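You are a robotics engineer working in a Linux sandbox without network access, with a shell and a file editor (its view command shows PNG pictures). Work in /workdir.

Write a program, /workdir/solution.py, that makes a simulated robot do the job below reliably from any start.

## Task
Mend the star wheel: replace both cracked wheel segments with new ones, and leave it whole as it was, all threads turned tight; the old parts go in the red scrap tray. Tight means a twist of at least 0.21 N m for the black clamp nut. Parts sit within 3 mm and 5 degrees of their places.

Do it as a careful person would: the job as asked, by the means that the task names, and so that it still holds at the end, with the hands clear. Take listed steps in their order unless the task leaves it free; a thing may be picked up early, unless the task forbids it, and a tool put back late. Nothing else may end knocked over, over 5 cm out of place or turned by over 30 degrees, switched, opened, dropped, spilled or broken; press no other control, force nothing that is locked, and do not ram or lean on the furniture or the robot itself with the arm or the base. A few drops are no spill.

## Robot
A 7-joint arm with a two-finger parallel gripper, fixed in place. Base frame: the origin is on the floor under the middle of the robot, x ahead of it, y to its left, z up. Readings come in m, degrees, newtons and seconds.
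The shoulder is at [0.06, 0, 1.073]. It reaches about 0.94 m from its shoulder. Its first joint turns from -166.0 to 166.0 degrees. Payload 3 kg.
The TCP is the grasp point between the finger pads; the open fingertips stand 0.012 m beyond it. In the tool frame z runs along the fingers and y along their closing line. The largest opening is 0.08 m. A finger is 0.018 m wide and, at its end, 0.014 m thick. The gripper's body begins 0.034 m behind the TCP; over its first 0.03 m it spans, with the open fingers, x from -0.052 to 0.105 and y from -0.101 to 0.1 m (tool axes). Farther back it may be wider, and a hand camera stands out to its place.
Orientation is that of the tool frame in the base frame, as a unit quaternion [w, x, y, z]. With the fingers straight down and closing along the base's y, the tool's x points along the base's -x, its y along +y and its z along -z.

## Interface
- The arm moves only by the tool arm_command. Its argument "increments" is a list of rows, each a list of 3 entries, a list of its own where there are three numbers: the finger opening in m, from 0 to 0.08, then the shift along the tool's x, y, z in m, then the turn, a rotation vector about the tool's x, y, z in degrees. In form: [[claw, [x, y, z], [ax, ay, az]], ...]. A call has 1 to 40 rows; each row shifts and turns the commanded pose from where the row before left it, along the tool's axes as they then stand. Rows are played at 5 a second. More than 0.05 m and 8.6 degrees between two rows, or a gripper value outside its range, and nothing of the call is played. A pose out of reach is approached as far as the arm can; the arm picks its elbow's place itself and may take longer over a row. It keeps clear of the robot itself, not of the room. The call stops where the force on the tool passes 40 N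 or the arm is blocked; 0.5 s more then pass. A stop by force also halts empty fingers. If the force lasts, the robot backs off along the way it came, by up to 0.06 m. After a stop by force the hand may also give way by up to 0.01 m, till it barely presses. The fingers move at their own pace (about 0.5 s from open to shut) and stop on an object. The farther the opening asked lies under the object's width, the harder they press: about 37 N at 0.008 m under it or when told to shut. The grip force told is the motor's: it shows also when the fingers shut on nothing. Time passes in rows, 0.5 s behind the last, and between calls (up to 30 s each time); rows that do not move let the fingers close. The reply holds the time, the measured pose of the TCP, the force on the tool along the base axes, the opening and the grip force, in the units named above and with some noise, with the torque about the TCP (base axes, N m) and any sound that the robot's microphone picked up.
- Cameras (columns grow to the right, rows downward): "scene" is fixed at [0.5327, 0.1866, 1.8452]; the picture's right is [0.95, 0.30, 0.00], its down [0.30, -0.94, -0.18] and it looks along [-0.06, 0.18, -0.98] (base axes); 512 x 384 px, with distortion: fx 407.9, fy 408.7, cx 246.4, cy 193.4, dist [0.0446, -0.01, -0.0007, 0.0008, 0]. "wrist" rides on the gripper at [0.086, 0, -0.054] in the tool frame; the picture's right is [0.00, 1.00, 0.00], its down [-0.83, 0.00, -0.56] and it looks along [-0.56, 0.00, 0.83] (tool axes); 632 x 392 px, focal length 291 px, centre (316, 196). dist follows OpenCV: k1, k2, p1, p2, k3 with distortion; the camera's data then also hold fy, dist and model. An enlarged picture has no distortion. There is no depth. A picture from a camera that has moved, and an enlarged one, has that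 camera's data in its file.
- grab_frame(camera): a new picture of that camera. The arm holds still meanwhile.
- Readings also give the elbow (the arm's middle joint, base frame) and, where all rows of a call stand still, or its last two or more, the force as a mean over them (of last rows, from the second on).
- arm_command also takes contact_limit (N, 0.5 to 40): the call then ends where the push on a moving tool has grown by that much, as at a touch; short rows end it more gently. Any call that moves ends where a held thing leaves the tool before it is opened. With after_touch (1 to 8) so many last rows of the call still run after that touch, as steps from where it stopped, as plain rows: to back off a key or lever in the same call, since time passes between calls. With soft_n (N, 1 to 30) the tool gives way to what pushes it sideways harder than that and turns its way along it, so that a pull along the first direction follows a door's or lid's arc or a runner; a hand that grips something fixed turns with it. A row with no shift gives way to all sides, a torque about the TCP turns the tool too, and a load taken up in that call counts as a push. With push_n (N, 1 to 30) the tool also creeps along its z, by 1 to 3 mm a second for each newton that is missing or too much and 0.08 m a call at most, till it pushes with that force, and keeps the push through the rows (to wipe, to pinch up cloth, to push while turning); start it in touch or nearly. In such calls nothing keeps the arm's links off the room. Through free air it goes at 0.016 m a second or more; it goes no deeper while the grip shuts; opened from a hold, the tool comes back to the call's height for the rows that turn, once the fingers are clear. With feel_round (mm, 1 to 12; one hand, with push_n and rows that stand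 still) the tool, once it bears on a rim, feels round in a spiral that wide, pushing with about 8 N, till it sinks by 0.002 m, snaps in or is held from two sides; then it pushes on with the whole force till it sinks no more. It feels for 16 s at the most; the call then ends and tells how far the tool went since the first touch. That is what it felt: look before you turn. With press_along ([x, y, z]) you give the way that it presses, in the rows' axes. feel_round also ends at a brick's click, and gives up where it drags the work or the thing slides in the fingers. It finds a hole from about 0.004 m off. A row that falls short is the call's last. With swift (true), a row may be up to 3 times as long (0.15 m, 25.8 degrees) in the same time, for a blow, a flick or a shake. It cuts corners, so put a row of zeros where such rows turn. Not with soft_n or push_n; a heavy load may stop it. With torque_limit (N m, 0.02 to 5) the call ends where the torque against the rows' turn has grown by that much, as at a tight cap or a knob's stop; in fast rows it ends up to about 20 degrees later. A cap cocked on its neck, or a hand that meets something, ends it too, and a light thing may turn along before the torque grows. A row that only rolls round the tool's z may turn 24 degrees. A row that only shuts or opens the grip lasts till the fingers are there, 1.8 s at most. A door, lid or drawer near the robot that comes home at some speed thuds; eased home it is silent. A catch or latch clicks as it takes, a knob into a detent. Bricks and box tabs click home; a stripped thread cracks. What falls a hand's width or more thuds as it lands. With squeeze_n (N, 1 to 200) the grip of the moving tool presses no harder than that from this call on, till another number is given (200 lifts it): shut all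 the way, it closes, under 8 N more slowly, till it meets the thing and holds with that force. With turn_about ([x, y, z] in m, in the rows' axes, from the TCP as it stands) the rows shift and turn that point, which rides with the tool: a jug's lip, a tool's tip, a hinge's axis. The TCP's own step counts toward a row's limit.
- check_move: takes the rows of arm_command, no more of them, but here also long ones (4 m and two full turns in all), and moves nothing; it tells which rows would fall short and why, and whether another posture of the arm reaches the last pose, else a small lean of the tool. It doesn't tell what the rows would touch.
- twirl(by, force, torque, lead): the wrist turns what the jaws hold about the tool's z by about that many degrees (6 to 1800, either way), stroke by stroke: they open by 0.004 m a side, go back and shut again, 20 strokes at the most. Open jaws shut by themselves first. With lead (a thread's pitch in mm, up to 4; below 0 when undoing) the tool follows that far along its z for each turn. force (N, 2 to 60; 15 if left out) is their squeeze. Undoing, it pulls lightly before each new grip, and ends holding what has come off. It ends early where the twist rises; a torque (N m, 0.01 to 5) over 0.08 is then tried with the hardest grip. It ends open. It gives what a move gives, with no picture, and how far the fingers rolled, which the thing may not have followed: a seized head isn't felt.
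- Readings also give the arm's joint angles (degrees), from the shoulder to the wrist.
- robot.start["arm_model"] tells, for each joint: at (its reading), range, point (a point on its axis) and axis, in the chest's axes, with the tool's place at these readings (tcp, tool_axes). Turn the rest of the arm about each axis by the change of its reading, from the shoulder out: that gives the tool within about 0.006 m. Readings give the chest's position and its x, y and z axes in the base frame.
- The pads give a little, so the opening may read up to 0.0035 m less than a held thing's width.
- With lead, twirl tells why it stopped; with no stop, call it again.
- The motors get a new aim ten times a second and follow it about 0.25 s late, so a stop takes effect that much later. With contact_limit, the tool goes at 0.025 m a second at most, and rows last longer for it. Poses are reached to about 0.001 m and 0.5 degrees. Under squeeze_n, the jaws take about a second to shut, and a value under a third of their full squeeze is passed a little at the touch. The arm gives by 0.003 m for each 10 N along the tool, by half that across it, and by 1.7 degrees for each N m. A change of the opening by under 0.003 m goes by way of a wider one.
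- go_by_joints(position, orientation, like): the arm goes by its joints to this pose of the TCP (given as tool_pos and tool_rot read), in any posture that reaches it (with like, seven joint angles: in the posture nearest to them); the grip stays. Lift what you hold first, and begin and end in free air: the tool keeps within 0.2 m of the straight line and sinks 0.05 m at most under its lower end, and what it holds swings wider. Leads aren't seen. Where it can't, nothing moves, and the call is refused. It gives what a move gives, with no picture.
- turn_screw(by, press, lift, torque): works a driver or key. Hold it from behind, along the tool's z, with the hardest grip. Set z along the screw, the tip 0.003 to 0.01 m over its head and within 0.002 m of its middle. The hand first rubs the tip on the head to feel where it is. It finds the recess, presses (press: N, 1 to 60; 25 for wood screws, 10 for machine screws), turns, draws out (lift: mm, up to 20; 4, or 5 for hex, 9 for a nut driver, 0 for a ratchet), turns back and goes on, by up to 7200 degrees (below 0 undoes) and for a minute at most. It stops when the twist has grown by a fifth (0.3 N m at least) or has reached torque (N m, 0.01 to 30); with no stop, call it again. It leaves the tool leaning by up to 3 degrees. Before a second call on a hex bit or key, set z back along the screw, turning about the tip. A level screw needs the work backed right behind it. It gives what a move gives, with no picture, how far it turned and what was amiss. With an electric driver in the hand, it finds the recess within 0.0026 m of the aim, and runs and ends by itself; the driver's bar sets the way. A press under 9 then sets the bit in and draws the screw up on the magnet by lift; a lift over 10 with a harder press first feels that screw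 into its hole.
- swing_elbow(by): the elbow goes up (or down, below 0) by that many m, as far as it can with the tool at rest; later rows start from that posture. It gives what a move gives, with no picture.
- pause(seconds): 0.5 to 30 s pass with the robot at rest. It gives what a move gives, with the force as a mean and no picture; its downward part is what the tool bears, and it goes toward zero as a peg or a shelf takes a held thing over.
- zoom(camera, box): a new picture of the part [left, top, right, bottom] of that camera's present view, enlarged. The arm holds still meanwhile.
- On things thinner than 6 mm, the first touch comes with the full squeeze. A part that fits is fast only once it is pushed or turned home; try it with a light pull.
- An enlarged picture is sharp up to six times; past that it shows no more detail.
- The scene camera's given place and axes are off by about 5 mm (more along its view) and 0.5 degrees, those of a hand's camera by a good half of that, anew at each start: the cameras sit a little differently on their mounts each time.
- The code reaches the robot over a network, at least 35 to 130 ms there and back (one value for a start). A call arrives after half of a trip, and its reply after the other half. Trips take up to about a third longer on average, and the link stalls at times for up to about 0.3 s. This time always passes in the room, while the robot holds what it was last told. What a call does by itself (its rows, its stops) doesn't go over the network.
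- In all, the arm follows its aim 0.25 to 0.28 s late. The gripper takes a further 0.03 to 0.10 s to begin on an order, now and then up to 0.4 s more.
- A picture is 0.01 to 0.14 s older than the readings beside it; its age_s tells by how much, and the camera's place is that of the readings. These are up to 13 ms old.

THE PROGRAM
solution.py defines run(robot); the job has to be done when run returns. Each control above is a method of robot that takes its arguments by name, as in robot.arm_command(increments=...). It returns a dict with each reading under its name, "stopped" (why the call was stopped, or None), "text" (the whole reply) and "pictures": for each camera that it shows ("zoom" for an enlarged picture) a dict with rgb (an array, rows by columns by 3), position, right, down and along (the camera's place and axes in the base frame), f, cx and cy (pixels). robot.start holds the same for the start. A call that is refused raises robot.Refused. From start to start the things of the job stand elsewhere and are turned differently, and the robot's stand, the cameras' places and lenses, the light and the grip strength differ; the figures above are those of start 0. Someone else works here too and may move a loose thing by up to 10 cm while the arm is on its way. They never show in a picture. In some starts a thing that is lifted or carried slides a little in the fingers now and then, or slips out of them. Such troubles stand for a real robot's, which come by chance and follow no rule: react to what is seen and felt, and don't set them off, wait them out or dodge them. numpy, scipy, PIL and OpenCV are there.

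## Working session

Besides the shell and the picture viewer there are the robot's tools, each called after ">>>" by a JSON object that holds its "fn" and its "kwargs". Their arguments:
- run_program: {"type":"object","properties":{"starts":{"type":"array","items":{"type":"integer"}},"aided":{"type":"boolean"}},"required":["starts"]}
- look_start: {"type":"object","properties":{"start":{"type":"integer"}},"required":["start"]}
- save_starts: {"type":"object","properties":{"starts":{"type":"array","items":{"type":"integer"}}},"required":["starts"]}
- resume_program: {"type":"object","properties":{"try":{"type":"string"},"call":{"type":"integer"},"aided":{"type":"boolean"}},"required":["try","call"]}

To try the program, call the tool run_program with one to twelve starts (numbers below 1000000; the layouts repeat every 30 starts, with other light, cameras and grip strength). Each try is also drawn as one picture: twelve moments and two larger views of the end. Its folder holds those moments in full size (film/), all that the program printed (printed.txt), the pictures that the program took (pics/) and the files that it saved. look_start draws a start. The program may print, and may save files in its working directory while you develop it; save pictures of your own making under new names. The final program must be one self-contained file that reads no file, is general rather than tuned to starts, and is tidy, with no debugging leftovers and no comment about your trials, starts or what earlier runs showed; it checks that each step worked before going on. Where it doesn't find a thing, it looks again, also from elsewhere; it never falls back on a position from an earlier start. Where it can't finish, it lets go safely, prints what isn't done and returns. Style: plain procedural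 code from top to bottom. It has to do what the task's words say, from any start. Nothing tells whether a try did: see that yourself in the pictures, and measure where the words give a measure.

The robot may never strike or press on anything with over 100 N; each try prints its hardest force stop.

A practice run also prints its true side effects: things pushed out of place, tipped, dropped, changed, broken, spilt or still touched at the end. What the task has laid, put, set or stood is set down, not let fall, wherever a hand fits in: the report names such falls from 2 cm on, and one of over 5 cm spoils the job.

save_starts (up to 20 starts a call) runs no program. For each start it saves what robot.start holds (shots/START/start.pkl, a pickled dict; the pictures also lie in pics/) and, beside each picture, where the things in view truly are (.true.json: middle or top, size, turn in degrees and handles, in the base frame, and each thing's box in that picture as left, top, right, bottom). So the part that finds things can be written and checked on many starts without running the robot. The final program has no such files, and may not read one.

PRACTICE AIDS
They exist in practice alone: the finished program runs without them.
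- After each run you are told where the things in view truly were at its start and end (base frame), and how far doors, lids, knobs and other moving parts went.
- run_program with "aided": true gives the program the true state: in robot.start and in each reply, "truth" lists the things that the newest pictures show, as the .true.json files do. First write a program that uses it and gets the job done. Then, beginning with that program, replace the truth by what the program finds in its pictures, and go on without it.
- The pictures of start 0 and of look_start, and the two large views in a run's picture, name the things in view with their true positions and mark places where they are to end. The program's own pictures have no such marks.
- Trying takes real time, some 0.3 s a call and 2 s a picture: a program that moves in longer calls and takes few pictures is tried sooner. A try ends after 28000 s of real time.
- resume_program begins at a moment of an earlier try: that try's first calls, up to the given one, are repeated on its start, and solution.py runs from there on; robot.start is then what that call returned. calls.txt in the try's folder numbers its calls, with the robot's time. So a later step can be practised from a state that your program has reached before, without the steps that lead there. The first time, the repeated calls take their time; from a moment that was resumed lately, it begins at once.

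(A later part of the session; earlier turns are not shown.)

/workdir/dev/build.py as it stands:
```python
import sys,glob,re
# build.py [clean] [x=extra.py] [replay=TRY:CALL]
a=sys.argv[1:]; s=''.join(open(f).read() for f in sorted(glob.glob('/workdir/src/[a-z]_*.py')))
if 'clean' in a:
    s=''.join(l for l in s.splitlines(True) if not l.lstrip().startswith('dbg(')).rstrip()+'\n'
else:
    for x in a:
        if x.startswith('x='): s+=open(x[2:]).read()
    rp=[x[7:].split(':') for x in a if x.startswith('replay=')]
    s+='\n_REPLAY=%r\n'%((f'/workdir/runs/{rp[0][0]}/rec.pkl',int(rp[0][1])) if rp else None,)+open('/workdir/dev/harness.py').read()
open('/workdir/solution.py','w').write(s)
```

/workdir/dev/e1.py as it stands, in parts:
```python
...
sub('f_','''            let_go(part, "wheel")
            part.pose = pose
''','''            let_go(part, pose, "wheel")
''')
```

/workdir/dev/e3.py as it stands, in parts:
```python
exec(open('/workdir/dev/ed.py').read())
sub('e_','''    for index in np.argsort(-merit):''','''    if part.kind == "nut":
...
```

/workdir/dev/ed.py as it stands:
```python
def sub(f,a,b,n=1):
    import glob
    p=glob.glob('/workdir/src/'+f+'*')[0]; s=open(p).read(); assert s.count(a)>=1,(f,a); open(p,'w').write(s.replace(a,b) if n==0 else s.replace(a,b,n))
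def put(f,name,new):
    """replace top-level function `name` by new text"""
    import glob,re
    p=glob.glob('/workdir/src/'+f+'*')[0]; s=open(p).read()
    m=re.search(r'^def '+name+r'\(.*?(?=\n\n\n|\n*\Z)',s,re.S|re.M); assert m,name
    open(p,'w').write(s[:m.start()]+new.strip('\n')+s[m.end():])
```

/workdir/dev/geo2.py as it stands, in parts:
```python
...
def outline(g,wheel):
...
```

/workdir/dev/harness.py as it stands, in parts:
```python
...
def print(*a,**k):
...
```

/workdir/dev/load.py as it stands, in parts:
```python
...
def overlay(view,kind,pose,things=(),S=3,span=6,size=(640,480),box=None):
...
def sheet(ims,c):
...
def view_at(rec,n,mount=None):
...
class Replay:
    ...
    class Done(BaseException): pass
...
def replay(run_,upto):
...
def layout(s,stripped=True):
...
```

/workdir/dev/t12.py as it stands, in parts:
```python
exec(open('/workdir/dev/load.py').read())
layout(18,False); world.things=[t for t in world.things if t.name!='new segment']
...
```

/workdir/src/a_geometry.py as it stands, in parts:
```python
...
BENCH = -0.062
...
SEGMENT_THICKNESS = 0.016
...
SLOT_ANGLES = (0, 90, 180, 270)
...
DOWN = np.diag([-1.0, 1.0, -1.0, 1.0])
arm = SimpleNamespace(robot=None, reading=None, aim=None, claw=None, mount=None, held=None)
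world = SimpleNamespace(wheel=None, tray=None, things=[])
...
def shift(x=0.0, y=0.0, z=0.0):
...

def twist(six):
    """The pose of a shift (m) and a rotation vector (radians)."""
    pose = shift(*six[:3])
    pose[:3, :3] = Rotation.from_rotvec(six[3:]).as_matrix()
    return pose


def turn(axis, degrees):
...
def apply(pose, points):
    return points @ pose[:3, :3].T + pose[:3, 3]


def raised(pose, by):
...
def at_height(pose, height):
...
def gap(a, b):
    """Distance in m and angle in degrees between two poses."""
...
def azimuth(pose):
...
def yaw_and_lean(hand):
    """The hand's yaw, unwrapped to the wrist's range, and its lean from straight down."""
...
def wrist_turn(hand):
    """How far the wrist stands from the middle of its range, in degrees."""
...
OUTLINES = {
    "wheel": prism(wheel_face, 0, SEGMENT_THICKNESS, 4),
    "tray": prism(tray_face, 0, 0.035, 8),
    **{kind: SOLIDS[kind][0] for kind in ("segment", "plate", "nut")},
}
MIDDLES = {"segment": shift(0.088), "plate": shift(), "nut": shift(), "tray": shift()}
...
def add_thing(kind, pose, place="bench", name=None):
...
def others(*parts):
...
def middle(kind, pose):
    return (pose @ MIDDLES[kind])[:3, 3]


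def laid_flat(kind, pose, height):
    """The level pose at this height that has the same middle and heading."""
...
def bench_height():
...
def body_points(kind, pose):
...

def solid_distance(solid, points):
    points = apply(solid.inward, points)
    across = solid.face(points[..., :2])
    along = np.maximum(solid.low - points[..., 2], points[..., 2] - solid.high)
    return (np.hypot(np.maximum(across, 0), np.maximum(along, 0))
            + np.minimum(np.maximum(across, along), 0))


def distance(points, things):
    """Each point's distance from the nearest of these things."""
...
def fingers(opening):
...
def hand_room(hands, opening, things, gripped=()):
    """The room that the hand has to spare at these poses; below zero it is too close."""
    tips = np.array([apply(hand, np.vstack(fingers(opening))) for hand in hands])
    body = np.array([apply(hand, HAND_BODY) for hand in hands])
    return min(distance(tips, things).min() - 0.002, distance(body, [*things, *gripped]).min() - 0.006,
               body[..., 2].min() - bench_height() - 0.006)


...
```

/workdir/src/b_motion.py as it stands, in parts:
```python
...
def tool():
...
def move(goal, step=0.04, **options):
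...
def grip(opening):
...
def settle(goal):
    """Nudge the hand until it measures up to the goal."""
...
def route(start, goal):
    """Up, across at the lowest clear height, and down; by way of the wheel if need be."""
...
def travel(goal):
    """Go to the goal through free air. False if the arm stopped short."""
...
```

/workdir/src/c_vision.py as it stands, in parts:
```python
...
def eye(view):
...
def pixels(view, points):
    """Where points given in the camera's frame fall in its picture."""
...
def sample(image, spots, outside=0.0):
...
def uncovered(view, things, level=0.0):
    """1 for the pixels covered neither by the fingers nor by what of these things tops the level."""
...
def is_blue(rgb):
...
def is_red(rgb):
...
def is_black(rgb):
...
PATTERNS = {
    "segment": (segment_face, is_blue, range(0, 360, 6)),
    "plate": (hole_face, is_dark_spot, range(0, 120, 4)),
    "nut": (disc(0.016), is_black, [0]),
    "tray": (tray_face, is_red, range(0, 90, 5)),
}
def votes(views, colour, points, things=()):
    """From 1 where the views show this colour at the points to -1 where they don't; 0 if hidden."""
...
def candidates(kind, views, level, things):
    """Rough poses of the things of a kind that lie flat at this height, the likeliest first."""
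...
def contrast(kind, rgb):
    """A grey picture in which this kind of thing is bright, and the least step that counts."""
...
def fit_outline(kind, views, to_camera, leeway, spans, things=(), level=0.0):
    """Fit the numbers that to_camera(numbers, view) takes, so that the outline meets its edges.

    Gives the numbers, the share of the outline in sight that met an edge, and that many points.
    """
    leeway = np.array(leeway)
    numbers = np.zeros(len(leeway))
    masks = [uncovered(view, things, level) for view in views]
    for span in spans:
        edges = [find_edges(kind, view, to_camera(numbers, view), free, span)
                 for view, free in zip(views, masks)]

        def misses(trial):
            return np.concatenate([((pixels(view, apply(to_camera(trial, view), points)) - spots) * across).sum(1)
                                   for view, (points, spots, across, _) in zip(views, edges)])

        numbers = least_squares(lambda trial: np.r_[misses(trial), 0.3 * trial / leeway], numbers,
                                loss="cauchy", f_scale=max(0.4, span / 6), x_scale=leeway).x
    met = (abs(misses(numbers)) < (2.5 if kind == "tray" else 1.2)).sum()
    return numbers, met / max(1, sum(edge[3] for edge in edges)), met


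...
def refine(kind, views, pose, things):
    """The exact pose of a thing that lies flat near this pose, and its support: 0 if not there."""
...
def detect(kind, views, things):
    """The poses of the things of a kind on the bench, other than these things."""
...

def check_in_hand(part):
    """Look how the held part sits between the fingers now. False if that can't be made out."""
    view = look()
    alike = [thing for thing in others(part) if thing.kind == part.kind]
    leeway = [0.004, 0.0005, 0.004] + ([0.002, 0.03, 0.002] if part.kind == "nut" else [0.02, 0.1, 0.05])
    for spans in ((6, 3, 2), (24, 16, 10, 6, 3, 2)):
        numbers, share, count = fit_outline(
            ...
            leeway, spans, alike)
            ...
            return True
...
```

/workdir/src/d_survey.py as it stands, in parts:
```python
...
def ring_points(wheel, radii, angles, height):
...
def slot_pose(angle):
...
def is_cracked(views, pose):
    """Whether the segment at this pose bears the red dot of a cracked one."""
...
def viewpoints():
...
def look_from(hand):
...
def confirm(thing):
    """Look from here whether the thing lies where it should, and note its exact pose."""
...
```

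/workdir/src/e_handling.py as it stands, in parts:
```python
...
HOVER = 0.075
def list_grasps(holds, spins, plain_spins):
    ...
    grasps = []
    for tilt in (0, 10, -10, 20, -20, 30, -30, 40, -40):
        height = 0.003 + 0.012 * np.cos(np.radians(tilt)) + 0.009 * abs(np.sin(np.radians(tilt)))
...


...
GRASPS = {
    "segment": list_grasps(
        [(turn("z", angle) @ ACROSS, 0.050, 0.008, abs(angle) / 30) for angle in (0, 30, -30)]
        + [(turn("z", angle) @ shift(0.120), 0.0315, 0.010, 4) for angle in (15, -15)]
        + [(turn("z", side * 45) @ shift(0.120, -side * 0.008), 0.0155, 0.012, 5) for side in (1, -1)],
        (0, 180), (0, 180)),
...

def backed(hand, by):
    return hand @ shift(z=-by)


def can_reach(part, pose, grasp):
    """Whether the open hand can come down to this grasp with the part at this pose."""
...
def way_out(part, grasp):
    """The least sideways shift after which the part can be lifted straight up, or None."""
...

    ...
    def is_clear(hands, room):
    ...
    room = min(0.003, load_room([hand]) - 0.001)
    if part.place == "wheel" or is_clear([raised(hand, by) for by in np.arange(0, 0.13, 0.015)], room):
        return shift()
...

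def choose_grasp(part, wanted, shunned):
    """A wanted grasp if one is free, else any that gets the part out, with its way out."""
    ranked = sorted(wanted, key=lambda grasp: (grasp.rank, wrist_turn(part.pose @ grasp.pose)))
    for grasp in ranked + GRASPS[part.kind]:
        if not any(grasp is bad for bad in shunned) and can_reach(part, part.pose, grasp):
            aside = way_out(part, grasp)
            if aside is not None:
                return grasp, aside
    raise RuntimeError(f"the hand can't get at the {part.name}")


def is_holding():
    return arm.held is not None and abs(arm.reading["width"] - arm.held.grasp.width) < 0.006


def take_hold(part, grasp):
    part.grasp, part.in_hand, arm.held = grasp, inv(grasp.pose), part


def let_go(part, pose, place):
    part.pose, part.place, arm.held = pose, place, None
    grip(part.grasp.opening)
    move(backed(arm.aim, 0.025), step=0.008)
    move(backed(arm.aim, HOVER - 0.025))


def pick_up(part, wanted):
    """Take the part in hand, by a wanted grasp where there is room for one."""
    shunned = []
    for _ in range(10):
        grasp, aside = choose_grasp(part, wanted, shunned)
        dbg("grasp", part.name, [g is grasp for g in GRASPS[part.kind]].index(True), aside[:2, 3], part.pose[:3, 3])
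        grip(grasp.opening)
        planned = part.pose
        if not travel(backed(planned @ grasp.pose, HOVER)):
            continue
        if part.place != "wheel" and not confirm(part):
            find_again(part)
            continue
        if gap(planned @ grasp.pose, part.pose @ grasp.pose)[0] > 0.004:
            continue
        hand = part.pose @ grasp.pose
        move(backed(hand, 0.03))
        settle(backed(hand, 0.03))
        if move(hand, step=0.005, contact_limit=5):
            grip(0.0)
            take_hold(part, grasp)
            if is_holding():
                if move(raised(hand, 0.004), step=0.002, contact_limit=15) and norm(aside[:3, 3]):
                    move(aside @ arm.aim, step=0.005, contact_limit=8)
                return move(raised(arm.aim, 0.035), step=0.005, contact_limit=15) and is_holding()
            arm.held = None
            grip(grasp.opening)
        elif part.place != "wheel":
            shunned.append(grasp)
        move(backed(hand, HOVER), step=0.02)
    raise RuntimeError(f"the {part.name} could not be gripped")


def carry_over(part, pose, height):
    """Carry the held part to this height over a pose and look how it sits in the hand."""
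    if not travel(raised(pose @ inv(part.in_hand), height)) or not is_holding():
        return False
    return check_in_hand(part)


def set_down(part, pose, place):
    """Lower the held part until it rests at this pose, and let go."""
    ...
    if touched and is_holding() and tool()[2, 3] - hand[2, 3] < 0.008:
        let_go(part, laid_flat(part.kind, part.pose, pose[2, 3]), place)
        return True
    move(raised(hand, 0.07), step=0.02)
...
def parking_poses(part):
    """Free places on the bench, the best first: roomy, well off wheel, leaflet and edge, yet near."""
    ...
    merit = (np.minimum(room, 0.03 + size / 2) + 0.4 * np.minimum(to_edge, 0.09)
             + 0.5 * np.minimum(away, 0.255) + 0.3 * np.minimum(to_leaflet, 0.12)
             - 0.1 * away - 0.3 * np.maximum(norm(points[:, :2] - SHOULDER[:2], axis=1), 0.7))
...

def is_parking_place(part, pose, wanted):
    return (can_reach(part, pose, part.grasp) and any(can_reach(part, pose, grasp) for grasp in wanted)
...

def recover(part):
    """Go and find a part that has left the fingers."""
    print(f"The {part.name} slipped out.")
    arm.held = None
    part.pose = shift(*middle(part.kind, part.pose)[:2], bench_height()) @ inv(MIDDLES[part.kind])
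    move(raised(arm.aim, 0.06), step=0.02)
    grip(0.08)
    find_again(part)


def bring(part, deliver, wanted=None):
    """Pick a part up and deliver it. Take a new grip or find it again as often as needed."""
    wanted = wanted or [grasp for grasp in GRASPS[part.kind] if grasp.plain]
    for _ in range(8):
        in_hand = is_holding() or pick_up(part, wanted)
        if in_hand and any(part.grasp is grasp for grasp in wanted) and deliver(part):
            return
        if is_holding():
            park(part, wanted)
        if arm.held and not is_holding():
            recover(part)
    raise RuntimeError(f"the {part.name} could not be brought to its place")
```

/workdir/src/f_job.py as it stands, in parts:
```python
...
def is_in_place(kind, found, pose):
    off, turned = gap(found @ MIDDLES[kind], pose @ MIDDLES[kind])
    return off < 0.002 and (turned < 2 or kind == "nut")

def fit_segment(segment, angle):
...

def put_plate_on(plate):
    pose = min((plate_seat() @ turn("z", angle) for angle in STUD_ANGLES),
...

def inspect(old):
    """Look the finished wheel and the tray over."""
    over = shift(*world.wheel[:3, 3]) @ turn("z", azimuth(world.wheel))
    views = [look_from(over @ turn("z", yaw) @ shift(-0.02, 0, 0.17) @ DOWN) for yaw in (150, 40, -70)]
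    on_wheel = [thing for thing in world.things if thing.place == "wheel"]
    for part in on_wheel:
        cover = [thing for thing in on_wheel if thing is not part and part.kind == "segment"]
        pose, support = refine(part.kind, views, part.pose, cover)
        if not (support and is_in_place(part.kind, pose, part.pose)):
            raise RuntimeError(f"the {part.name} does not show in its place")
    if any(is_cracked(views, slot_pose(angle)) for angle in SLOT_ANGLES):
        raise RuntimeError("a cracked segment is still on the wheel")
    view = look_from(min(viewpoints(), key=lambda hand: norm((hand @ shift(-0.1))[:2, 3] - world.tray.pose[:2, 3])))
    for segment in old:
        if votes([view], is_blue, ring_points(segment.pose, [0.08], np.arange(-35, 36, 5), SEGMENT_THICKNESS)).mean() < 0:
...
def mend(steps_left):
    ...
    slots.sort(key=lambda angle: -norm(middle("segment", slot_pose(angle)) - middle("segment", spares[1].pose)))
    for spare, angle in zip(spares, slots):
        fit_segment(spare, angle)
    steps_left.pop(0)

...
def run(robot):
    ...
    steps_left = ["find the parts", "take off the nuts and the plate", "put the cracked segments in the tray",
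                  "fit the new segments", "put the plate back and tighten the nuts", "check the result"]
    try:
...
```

View /workdir/dev/m.png

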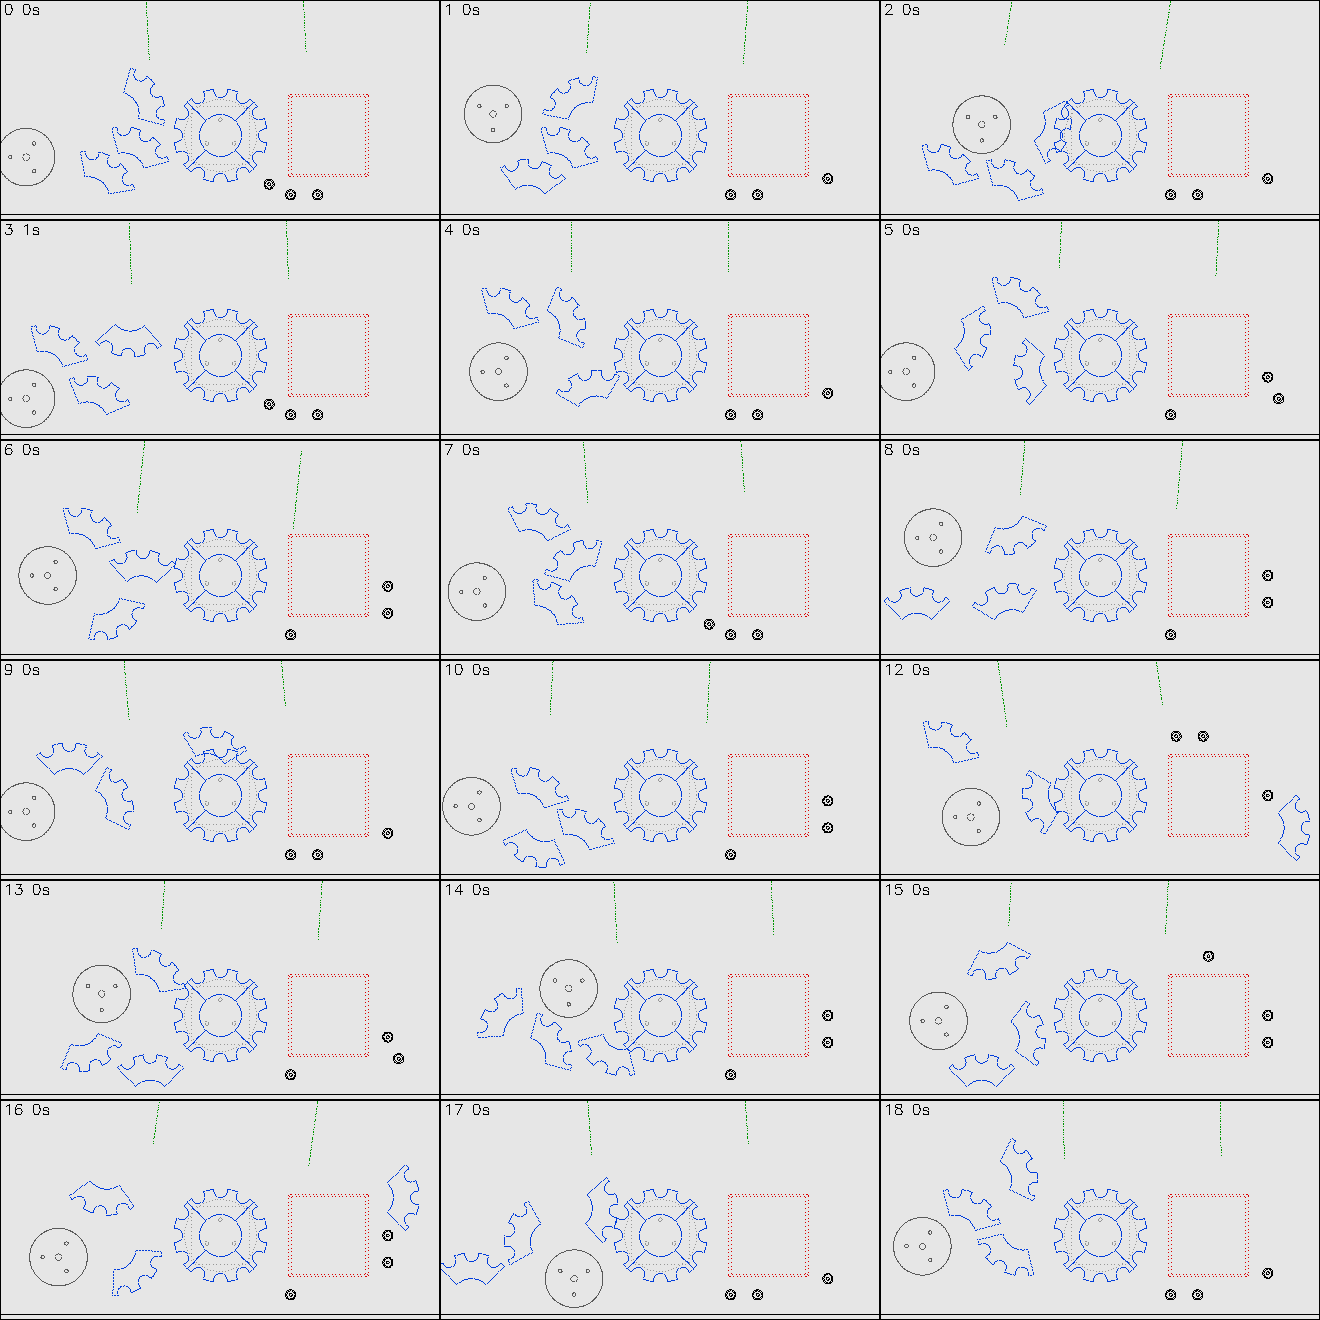

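```bash
cd /workdir && cp -r src dev/src_bak_023 && cat > dev/e4.py <<'E'
exec(open('/workdir/dev/ed.py').read())
sub('e_','0.5 * np.minimum(away, 0.255)','0.8 * np.minimum(away, 0.255)')
# --- geometry
sub('a_','''               body[..., 2].min() - bench_height() - 0.006)''','''               tips[..., 2].min() - bench_height() - 0.001, body[..., 2].min() - bench_height() - 0.006)''')
sub('a_','''def twist(six):
    """The pose of a shift (m) and a rotation vector (radians)."""
    pose = shift(*six[:3])
    pose[:3, :3] = Rotation.from_rotvec(six[3:]).as_matrix()
    return pose''','''def twist(six):
    """The pose of a shift (m) and a rotation vector (radians), or a stack of such."""
    six = np.array(six, float)
    pose = np.zeros(six.shape[:-1] + (4, 4)) + np.eye(4)
    pose[..., :3, 3] = six[..., :3]
    pose[..., :3, :3] = Rotation.from_rotvec(six[..., 3:]).as_matrix()
    return pose''')
sub('a_','''    return points @ pose[:3, :3].T + pose[:3, 3]
''','''    """The points moved by a pose, or by each of a stack of poses."""
    if pose.ndim == 3:
        return points @ pose[:, :3, :3].swapaxes(1, 2) + pose[:, None, :3, 3]
    return points @ pose[:3, :3].T + pose[:3, 3]
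''')
sub('a_','''    return (pose @ MIDDLES[kind])[:3, 3]''','''    return (pose @ MIDDLES[kind])[..., :3, 3]''')
sub('a_','''def solid_distance(solid, points):''','''def lowest(kind, pose):
    return body_points(kind, pose)[:, 2].min()


def solid_distance(solid, points):''')
# --- vision
sub('c_','''    met = (abs(misses(numbers)) < (2.5 if kind == "tray" else 1.2)).sum()
''','''    depth = np.mean([(to_camera(numbers, view) @ MIDDLES.get(kind, shift()))[2, 3] for view in views])
    met = (abs(misses(numbers)) < (2.5 if kind == "tray" else 1 + 0.0004 * views[0].focal[0] / max(depth, 0.1))).sum()
''')
sub('c_','''def check_in_hand(part):''','''def own_colour(kind, rgb):
    if kind == "plate":
        return ~(is_blue(rgb) | is_red(rgb) | is_black(rgb))
    return PATTERNS[kind][1](rgb)


def silhouette_marks(kind, views, poses, width):
    """For each pose, up to 1: whether its silhouette has the part's colour inside and an edge all round."""
    body = OUTLINES[kind]
    chosen = np.flatnonzero((norm(body.outline, axis=1) > 0.06) | (kind != "plate"))
    chosen = chosen[norm(body.outline[chosen], axis=1) > 0.008]
    chosen = np.tile(chosen[np.linspace(0, len(chosen), 40, endpoint=False).astype(int)], 2)
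    on_top = np.arange(80) >= 40
    rims = np.c_[body.outline[chosen], np.where(on_top, body.high, body.low)]
    sides, caps = np.c_[body.normals[chosen], 0 * on_top], np.outer(np.where(on_top, 1, -1), [0, 0, 1])
    total = 0
    for view in views:
        to_camera = inv(eye(view)) @ poses
        sight = inv(to_camera)[:, None, :3, 3] - rims
        on_edge = ((sight * sides).sum(-1) > 0) != ((sight * caps).sum(-1) > 0)
        inner, outer = (pixels(view, apply(to_camera, rims + way * (sides + caps))[on_edge]) for way in (-width, width))
        image, least = contrast(kind, view.rgb)
        free = uncovered(view, [])
        own = sample(np.where(own_colour(kind, view.rgb), free, -free), inner)
        step = np.minimum(abs(sample(image, inner) - sample(image, outer)) / (3 * least), 1)
        marks = np.zeros(on_edge.shape)
        marks[on_edge] = np.where(own > 0, own * step * sample(free, outer), own)
        total = total + marks.sum(1) / np.maximum(on_edge.sum(1), 1)
    return total / len(views)


def search_pose(part, views, spot):
    """The pose near a spot, at any tilt, on the bench or on the wheel, that the views bear out best."""
    kind, things, random = part.kind, others(part), np.random.default_rng(0)
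    pivot = raised(MIDDLES[kind], (OUTLINES[kind].low + OUTLINES[kind].high) / 2)
    size, tilt = (0.014, 1.0) if kind == "nut" else (0.07, 0.2)

    def marks(poses, width):
        is_free = distance((poses @ pivot)[:, :3, 3], things) > 0
        return np.where(is_free, silhouette_marks(kind, views, poses, min(width, size / 3)), -1)

    centre = shift(*spot[:2]) @ laid_flat(kind, part.pose, 0) @ pivot
    centre[:2, 3] = spot[:2]
    poses = centre @ twist(random.standard_t(2, (40000, 6)) * [0.025, 0.025, 0, tilt, tilt, 0.4]) @ inv(pivot)
    rests = random.choice([BENCH, 0.008], len(poses)) + random.uniform(0, 0.02, len(poses)) + world.wheel[2, 3]
    poses[:, 2, 3] += rests - apply(poses, OUTLINES[kind].points[::8])[..., 2].min(1)
    poses = poses[np.argsort(-marks(poses, 0.008))]
    for width, count in zip(np.geomspace(0.008, 0.001, 16), np.geomspace(200, 5, 16).astype(int)):
        steps = random.normal(size=(count, 60, 6)) * random.uniform(0, width, (count, 60, 1))
        steps[:, 0], steps[..., 3:] = 0, steps[..., 3:] / size
        steps[:, 0] = 0
        trials = (poses[:count, None] @ pivot @ twist(steps.reshape(-1, 6)).reshape(count, 60, 4, 4) @ inv(pivot))
        scores = marks(trials.reshape(-1, 4, 4), width).reshape(count, 60)
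        poses = trials[np.arange(count), scores.argmax(1)][np.argsort(-scores.max(1))]
    if kind == "nut":
        return max((poses[0] @ pivot @ turn("x", flip) @ inv(pivot) for flip in (0, 180)),
                   key=lambda pose: shows_boss(views, pose))
    return poses[0]


def shows_boss(views, pose):
    """Up to 1 where the grey boss of a nut at this pose is seen, down to -1 where it is missed."""
    facing = [view for view in views if (inv(pose) @ eye(view))[2, 3] < 0]
    return -votes(facing, is_black, ring_points(pose, [0.0075], range(0, 360, 20), 0)).mean() if facing else 0


def check_in_hand(part):''')
sub('c_','''    centre = shift(*spot[:2]) @ laid_flat(kind, part.pose, 0) @ pivot
''','''    centre = laid_flat(kind, part.pose, 0) @ pivot
''')
sub('c_','''        steps[:, 0], steps[..., 3:] = 0, steps[..., 3:] / size
        steps[:, 0] = 0
''','''        steps[..., 3:] /= size
        steps[:, 0] = 0
''')
# --- survey
put('d_','find_again','''
def look_round(spot):
    """Views of a spot from as many sides as the hand can get to."""
    over = shift(*spot[:2], bench_height()) @ turn("z", azimuth(shift(*spot)))
    hands = [over @ turn("z", yaw) @ shift(-0.03, 0, 0.22) @ DOWN for yaw in (-85, -20, 45, 110, 175)]
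    if yaw_and_lean(arm.aim)[0] > azimuth(over) + 45:
        hands.reverse()
    return [look_from(hand) for hand in hands if route(arm.aim, hand)]


def locate(thing, spot):
    """Look all round a spot for the thing, flat on the bench or askew, and note how it lies."""
    views = look_round(spot)
    if len(views) < 2:
        return False
    poses = detect(thing.kind, views, others(thing))
    if thing.kind == "tray":
        thing.pose = (poses + [thing.pose])[0]
        return bool(poses)
    poses.append(search_pose(thing, views, spot))
    marks = silhouette_marks(thing.kind, views, np.array(poses), 0.0015)
    dbg("locate", thing.name, len(views), marks, middle(thing.kind, poses[-1]), poses[-1][:3, 2])
    marks[:-1] += 0.1 * (poses[-1][2, 2] > 0)
    if marks.max() < 0.4:
        return False
    thing.pose = poses[marks.argmax()]
    thing.place = "askew" if marks.argmax() == len(poses) - 1 else "bench"
    return True


def likely_spots(thing):
    """Where the thing last was; then where its shape, and at last its colour, shows on the bench."""
    last, views = middle(thing.kind, thing.pose), []
    yield last
    for hand in sorted(viewpoints(), key=lambda hand: norm((hand @ shift(-0.05))[:2, 3] - last[:2])):
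        views.append(look_from(hand))
        for pose in detect(thing.kind, views[-3:], others(thing))[:1]:
            yield middle(thing.kind, pose)
    for pose in candidates(thing.kind, views, bench_height(), others(thing))[:4]:
        yield middle(thing.kind, pose)


def find_again(thing):
    print(f"Looking for the {thing.name}.")
    if not any(locate(thing, spot) for spot in likely_spots(thing)):
        raise RuntimeError(f"the {thing.name} was not found again")
''')
# --- handling
sub('e_','(0, 10, -10, 20, -20, 30, -30, 40, -40)','(0, 10, -10, 20, -20, 30, 40)')
sub('e_','''def backed(hand, by):''','''def leaning_grasps(nut):
    """Grasps on a nut however it lies, first those that point most nearly along its axis."""
    axis = nut.pose[:3, 2]
    spot = at_height(shift(*(nut.pose @ shift(z=0.0125))[:3, 3]), lowest("nut", nut.pose))
    headings = np.degrees(np.arctan2(axis[1], axis[0])) + np.arange(0, 360, 15 if abs(axis[2]) > 0.97 else 180)
    hands = [raised(spot, height) @ turn("z", heading) @ DOWN @ turn("y", lean)
             for height in (0.0185, 0.023) for heading in headings for lean in range(-25, 46, 5)]
    return [SimpleNamespace(pose=inv(nut.pose) @ hand, width=0.029, opening=0.043, plain=False)
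            for hand in sorted(hands, key=lambda hand: round(hand[:3, 2] @ axis, 2))]


def backed(hand, by):''')
sub('e_','''    if part.place == "wheel" or is_clear(''','''    on_top = middle(part.kind, part.pose)[2] > world.wheel[2, 3] - 0.01
    if on_top or is_clear(''')
put('e_','choose_grasp','''
def choose_grasp(part, wanted, shunned):
    """A wanted grasp if one is free, else any that gets the part out; with its way out. Or None."""
    grasps = sorted(wanted, key=lambda grasp: (grasp.rank, wrist_turn(part.pose @ grasp.pose))) + GRASPS[part.kind]
    if part.kind == "nut":
        grasps = (grasps if part.pose[2, 2] > 0.9 else []) + leaning_grasps(part)
    for grasp in grasps:
        if all(gap(grasp.pose, bad.pose)[1] > 15 for bad in shunned) and can_reach(part, part.pose, grasp):
            aside = way_out(part, grasp)
            if aside is not None:
                return grasp, aside
    return None


def make_way(part, wanted):
    """Set aside the loose part that keeps the hand from this one."""
    spot, everything = middle(part.kind, part.pose), world.things
    movable = [thing for thing in others(part) if thing.kind in GRASPS
               and (thing.place == "bench" or thing.place == "wheel" and thing.kind == part.kind == "segment")]
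    for blocker in sorted(movable, key=lambda thing: norm(middle(thing.kind, thing.pose) - spot))[:4]:
        world.things = others(blocker)
        is_in_the_way = choose_grasp(part, wanted, []) is not None
        world.things = everything
        if is_in_the_way:
            print(f"The {blocker.name} is in the way of the {part.name}.")
            return bring(blocker, lambda thing: park(thing, away_from=spot))
    raise RuntimeError(f"the hand can't get at the {part.name}")
''')
put('e_','pick_up','''
def pick_up(part, wanted):
    """Take the part in hand, by a wanted grasp where there is room for one."""
    shunned = []
    for _ in range(12):
        choice = choose_grasp(part, wanted, shunned)
        if choice is None:
            if not shunned:
                make_way(part, wanted)
            shunned = []
            continue
        grasp, aside = choice
        dbg("grasp", part.name, part.place, grasp.pose[:3, 3], grasp.pose[:3, 2], aside[:2, 3], part.pose[:3, 3])
        grip(grasp.opening)
        planned = part.pose
        if not travel(backed(planned @ grasp.pose, HOVER)):
            continue
        if part.place == "bench" and not confirm(part):
            find_again(part)
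            continue
        if gap(planned @ grasp.pose, part.pose @ grasp.pose)[0] > 0.004:
            continue
        hand = part.pose @ grasp.pose
        move(backed(hand, 0.03))
        settle(backed(hand, 0.03))
        if move(hand, step=0.005, contact_limit=5):
            grip(0.0)
            take_hold(part, grasp)
            if is_holding():
                if move(raised(hand, 0.004), step=0.002, contact_limit=15) and norm(aside[:3, 3]):
                    move(aside @ arm.aim, step=0.005, contact_limit=8)
                return move(raised(arm.aim, 0.035), step=0.005, contact_limit=15) and is_holding()
            arm.held = None
            grip(grasp.opening)
        elif part.place != "wheel":
            shunned.append(grasp)
        move(backed(hand, HOVER), step=0.02)
        if part.place == "askew":
            find_again(part)
    raise RuntimeError(f"the {part.name} could not be gripped")
''')
sub('e_','''def take_hold(part, grasp):
''','''def take_hold(part, grasp):
    """Note the part as held. One taken up askew has to be set down and gripped anew."""
    if part.place == "askew":
        grasp = SimpleNamespace(**{**vars(grasp), "plain": False})
''')
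put('e_','is_parking_place','''
def release_pose(part, pose):
    """The pose on the bench as near to this one as the hand can lean; a nut then topples on."""
    hand = pose @ part.grasp.pose
    lean = np.degrees(np.arctan2(hand[2, 0], -hand[2, 2]))
    pose = hand @ turn("y", np.clip(lean, -25, 45) - lean) @ inv(part.grasp.pose)
    return raised(pose, bench_height() - lowest(part.kind, pose))


def is_parking_place(part, pose, wanted):
    return (can_reach(part, release_pose(part, pose), part.grasp)
            and any(can_reach(part, pose, grasp) for grasp in wanted)
            and distance(body_points(part.kind, pose), others(part)).min() > 0.015)
''')
put('e_','park','''
def park(part, wanted=None, away_from=None):
    """Set the held part on the bench, where one of the wanted grasps can take it up again."""
    wanted = wanted or [grasp for grasp in GRASPS[part.kind] if grasp.plain]
    refused = []
    for pose in parking_poses(part):
        spot = middle(part.kind, pose)
        if any(norm(spot - bad) < 0.06 for bad in refused) or away_from is not None and norm(spot - away_from) < 0.25:
            continue
        if not is_parking_place(part, pose, wanted):
            continue
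        carry_over(part, release_pose(part, pose), 0.07)
        if not is_holding():
            return False
        if set_down(part, release_pose(part, pose), "bench"):
            part.pose = laid_flat(part.kind, part.pose, bench_height())
            if not (part.grasp.plain and confirm(part)):
                find_again(part)
            return True
        refused.append(spot)
        if len(refused) > 3 or not is_holding():
            return False
    raise RuntimeError(f"there is no free place for the {part.name}")
''')
sub('e_','''        let_go(part, laid_flat(part.kind, part.pose, pose[2, 3]), place)
''','''        let_go(part, pose, place)
''')
sub('e_','''            part.pose = laid_flat(part.kind, part.pose, bench_height())
            if not (part.grasp''','''            part.pose = pose
            if not (part.grasp''')
put('e_','recover','''
def recover(part):
    """Go and find a part that has left the fingers."""
    print(f"The {part.name} slipped out.")
    arm.held = None
    part.pose = laid_flat(part.kind, part.pose, bench_height())
    move(backed(arm.aim, 0.06), step=0.02)
    grip(0.08)
    find_again(part)
''')
put('e_','bring','''
def bring(part, deliver, wanted=None):
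    """Pick a part up and deliver it. Take a new grip or find it again as often as needed."""
    wanted = wanted or [grasp for grasp in GRASPS[part.kind] if grasp.plain]
    for _ in range(12):
        if arm.held and not is_holding():
            recover(part)
        in_hand = is_holding() or pick_up(part, wanted)
        if in_hand and any(part.grasp is grasp for grasp in wanted) and deliver(part):
            return
        if is_holding():
            park(part, wanted)
    raise RuntimeError(f"the {part.name} could not be brought to its place")
''')
# --- job
sub('f_','''    return off < 0.002 and (turned < 2 or kind == "nut")''','''    return off < 0.0028 and (turned < 2 or kind != "segment")''')
sub('f_','''    for spare, angle in zip(spares, slots):
        fit_segment(spare, angle)
''','''    segments.update(zip(slots, spares))
    for angle in slots + 2 * list(SLOT_ANGLES):
        if segments[angle].place != "wheel":
            fit_segment(segments[angle], angle)
''')
E
python3 dev/e4.py && cat > dev/t13.py <<'E'
exec(open('/workdir/dev/load.py').read())
def dbg(*a): pass
def unscrew(*a): raise Replay.Done()
def test(r,kind,calls,spot,off):
    rec=replay(r,41)
    world.things=[t for t in world.things if t.kind not in off]
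    part=add_thing(kind,laid_flat(kind,shift(*spot)@inv(MIDDLES[kind]),0.74))
    views=[view_at(rec,n) for n in calls]
    t=time.time(); p=search_pose(part,views,np.array(spot)); 
    print(r,middle(kind,p),np.degrees(np.arccos(p[2,2])),silhouette_marks(kind,views,np.array([p]),0.0015),time.time()-t)
    print([t for t in rec[calls[-1]][2]['truth'] if t.get('tilt')])
    sheet([overlay(v,kind,p,size=(400,300)) for v in views],3)
test('018_start7','plate',[156,158,160,162,164],[0.50,0.44,0.8],('nut','plate'))
E
python3 dev/t13.py
```

```text
018_start7 [0.509 0.415 0.824] 16.8955101190695 [0.733] 8.488188743591309
[{'name': 'round clamp plate', 'centre': [0.506, 0.421, 0.85], 'size': [0.155, 0.155, 0.056], 'yaw': -35.0, 'tilt': 16, 'foot_top_z': [0.796, 0.903]}, {'name': 'cracked wheel segment', 'centre': [0.508, 0.419, 0.813], 'size': [0.183, 0.086, 0.016], 'yaw': 44.0, 'tilt': 16, 'foot_top_z': [0.791, 0.835]}]
```

View /workdir/dev/m.png

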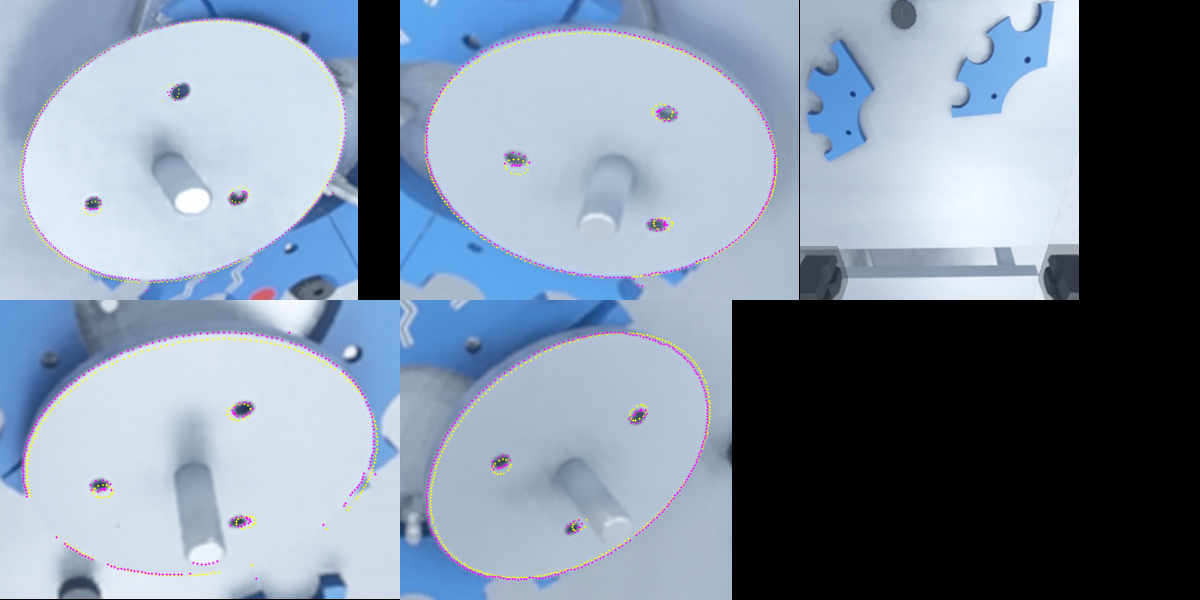

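```bash
cd /workdir && cat > dev/e5.py <<'E'
exec(open('/workdir/dev/ed.py').read())
sub('e_','if part.place == "bench" and not confirm(part):','if part.place != "askew" and not confirm(part):')
put('e_','bring','''
def bring(part, deliver, wanted=None, prepare=None):
    """Pick a part up and deliver it. Take a new grip or find it again as often as needed.

    Whenever the part lies on the bench, prepare() gets its place ready first.
    """
    wanted = wanted or [grasp for grasp in GRASPS[part.kind] if grasp.plain]
    for _ in range(12):
        if arm.held and not is_holding():
            recover(part)
        if prepare and not arm.held and part.place == "bench":
            prepare()
        in_hand = is_holding() or pick_up(part, wanted)
        if in_hand and any(part.grasp is grasp for grasp in wanted) and deliver(part):
            return
        if is_holding():
            park(part, wanted)
    raise RuntimeError(f"the {part.name} could not be brought to its place")
''')
sub('f_','''def put_plate_on(plate):''','''def shows_at(part, views, pose):
    """Whether the views show the part at this pose on the wheel."""
    cover = [thing for thing in others(part) if thing.place == "wheel" and part.kind == "segment"]
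    found, support = refine(part.kind, views, pose, cover)
    return bool(support) and is_in_place(part.kind, found, pose)


def fill_slots(segments):
    """Fit each segment that is off its pins, until all four are seen in their places."""
    for _ in range(4):
        for angle, segment in segments.items():
            if segment.place != "wheel":
                fit_segment(segment, angle)
        if all(segment.place == "wheel" for segment in segments.values()):
            views = look_round(world.wheel[:3, 3])
            loose = [segment for angle, segment in segments.items() if not shows_at(segment, views, slot_pose(angle))]
            if not loose:
                return
            find_again(loose[0])
    raise RuntimeError("the segments do not all lie on their pins")


def put_plate_on(plate):''')
put('f_','inspect','''
def inspect(old):
    """Look the finished wheel and the tray over."""
    views = look_round(world.wheel[:3, 3])
    for part in world.things:
        if part.place == "wheel" and not shows_at(part, views, part.pose):
            raise RuntimeError(f"the {part.name} does not show in its place")
    if any(is_cracked(views, slot_pose(angle)) for angle in SLOT_ANGLES):
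        raise RuntimeError("a cracked segment is still on the wheel")
    view = look_from(min(viewpoints(), key=lambda hand: norm((hand @ shift(-0.1))[:2, 3] - world.tray.pose[:2, 3])))
    for segment in old:
        if votes([view], is_blue, ring_points(segment.pose, [0.08], np.arange(-35, 36, 5), SEGMENT_THICKNESS)).mean() < 0:
            raise RuntimeError("a cracked segment does not show in the tray")
''')
sub('f_','''    segments.update(zip(slots, spares))
    for angle in slots + 2 * list(SLOT_ANGLES):
        if segments[angle].place != "wheel":
            fit_segment(segments[angle], angle)
    steps_left.pop(0)

    bring(plate, put_plate_on)
''','''    sound = {angle: segment for angle, segment in segments.items() if angle not in slots}
    segments = dict(zip(slots, spares)) | sound
    bring(plate, put_plate_on, prepare=lambda: fill_slots(segments))
    steps_left.pop(0)

''')
sub('f_','"fit the new segments", "put the plate back and tighten the nuts"','"fit the new segments and the plate", "put the nuts back and tighten them"')
E
python3 dev/e5.py; python3 --version; cat > dev/drops.py <<'E'


# ======== injected drops (development only) ========
_play0, _take0 = play, take_hold
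_D = {'rows': None, 'rng': None, 'n': 0, 'per': {}}
_P, _SEED, _KINDS, _MAX = 0.55, 1, ('nut', 'plate', 'segment'), 8
def take_hold(part, grasp):
    _take0(part, grasp)
    if _D['rng'] is None: _D['rng'] = np.random.default_rng(_SEED + int(world.wheel[0, 3] * 1e6))
    r = _D['rng']; k = _D['per'].get(id(part), 0)
    _D['rows'] = int(r.integers(6, 36)) if r.random() < _P / (1 + 1.5 * k) and _D['n'] < _MAX and part.kind in _KINDS and part.place != 'askew' else None
def play(steps, **options):
    if arm.held and _D['rows'] is not None and is_holding():
        if len(steps) <= _D['rows']: _D['rows'] -= len(steps)
        elif 'contact_limit' in options and options['contact_limit'] < 15 and steps[-1][1][2, 3] < arm.aim[2, 3]: _D['rows'] = None
        else:
            k = _D['rows']; _D['rows'] = None; _D['n'] += 1; _D['per'][id(arm.held)] = _D['per'].get(id(arm.held), 0) + 1
            rest = (steps[k:] + [steps[-1]] * 2)[:2]
            print('DROP', arm.held.name, np.round(rest[0][1][:3, 3], 3))
            _play0(steps[:k] + [(arm.held.grasp.width + 0.012, p) for _, p in rest] + [(arm.held.grasp.width + 0.012, rest[-1][1])] * 2 + [(0.0, rest[-1][1])])
            arm.aim = tool(); return False
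    return _play0(steps, **options)
E
cat > dev/t14.py <<'E'
exec(open('/workdir/dev/load.py').read())
def dbg(*a): pass
def unscrew(*a): raise Replay.Done()
rec=replay('023_start4',41); print([t.name for t in world.things])
# offline planning checks: nut in odd poses
world.things=[t for t in world.things if t.kind!='nut']
nut=add_thing('nut',shift())
for tag,rot in (('side',turn('y',90)),('side2',turn('z',100)@turn('y',90)),('down',turn('y',180)),('tilt',turn('x',30))):
    p=world.wheel@shift(-0.1,-0.5,0)@rot; nut.pose=raised(p,bench_height()-lowest('nut',p)); nut.place='askew'
    t=time.time(); g,aside=choose_grasp(nut,[g for g in GRASPS['nut'] if g.plain],[]); take_hold(nut,g)
    h=nut.pose@g.pose
    pose=next(p for p in parking_poses(nut) if is_parking_place(nut,p,[g for g in GRASPS['nut'] if g.plain]))
    r=release_pose(nut,pose)
    print(tag,'lean',np.degrees(np.arctan2(h[2,0],-h[2,2])).round(),'release tilt',np.degrees(np.arccos(r[2,2])).round(),'tcp',(r@g.pose)[2,3]-bench_height(),time.time()-t); arm.held=None
for s in (9,2,13,17,22):
    sp=layout(s); 
    for q in sp:
        t=time.time(); c=choose_grasp(q,GRASPS['segment'][:2],[]); print(s,None if c is None else (c[0].rank,c[1][:2,3]),round(time.time()-t,1),end='; ')
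        if c is None:
            def bring(b,f): print('blocker at',middle(b.kind,b.pose))
            make_way(q,GRASPS['segment'][:2])
E
python3 dev/t14.py
```

```text
Python 3.13.15
['stand', 'segment', 'segment', 'segment', 'segment', 'plate', 'nut', 'nut', 'nut', 'leaflet', 'tray', 'new segment', 'new segment']
side lean 15.0 release tilt 50.0 tcp 0.019831929545114035 0.04540514945983887
side2 lean 25.0 release tilt 40.0 tcp 0.019474484728160046 0.10619139671325684
down lean 45.0 release tilt 110.0 tcp 0.019553235139803782 0.12441182136535645Traceback (most recent call last):
  File "/workdir/dev/t14.py", line 12, in <module>
    pose=next(p for p in parking_poses(nut) if is_parking_place(nut,p,[g for g in GRASPS['nut'] if g.plain]))
StopIteration
```

```bash
cd /workdir && cat > dev/e6.py <<'E'
exec(open('/workdir/dev/ed.py').read())
sub('e_','''    spot = at_height(shift(*(nut.pose @ shift(z=0.0125))[:3, 3]), lowest("nut", nut.pose))
''','''    spot = shift(*(nut.pose @ shift(z=0.0125))[:3, 3] + [0, 0, 0.007])
    spot = at_height(spot, max(spot[2, 3], lowest("nut", nut.pose) + 0.018))
''')
sub('e_','''    hands = [raised(spot, height) @ turn("z", heading) @ DOWN @ turn("y", lean)
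             for height in (0.0185, 0.023) for heading''','''    hands = [raised(spot, rise) @ turn("z", heading) @ DOWN @ turn("y", lean)
             for rise in (0, 0.004 * max(axis[2], 0)) for heading''')
E
python3 dev/e6.py; python3 dev/t14.py
```

```text
['stand', 'segment', 'segment', 'segment', 'segment', 'plate', 'nut', 'nut', 'nut', 'leaflet', 'tray', 'new segment', 'new segment']
side lean 15.0 release tilt 50.0 tcp 0.021823645097223454 0.05061793327331543
side2 lean 25.0 release tilt 40.0 tcp 0.02114573251334506 0.1152796745300293
down lean 45.0 release tilt 110.0 tcp 0.019382225068141024 0.1386890411376953
tilt lean 15.0 release tilt nan tcp 0.018562177826490944 0.048079490661621094
9 (0.0, array([0., 0.])) 0.0; 9 None 0.4; The segment is in the way of the new segment.
blocker at [0.561 0.419 0.802]
2 (1.0, array([0.008, 0.029])) 0.2; 2 (0.0, array([0., 0.])) 0.0; 13 (3.0, array([0., 0.])) 0.0; 13 (0.0, array([0., 0.])) 0.0; 17 (3.0, array([0., 0.])) 0.1; 17 (0.0, array([0., 0.])) 0.0; 22 (6.0, array([0., 0.])) 0.0; 22 (0.0, array([0., 0.])) 0.0; /workdir/dev/t14.py:14: RuntimeWarning: invalid value encountered in arccos
  print(tag,'lean',np.degrees(np.arctan2(h[2,0],-h[2,2])).round(),'release tilt',np.degrees(np.arccos(r[2,2])).round(),'tcp',(r@g.pose)[2,3]-bench_height(),time.time()-t); arm.held=None
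```

```bash
cd /workdir && python3 dev/t6.py 023_start4 | tail -2; python3 dev/build.py x=dev/drops.py
```

```text
0.87 [-9.  7. -1.] 0.87 [ -4. -18.  -1.] 0.86 [-16.  -3.  86.] 
 023_start4 wheel [0.001 0.079] tray [ 3.369 -1.976]
```

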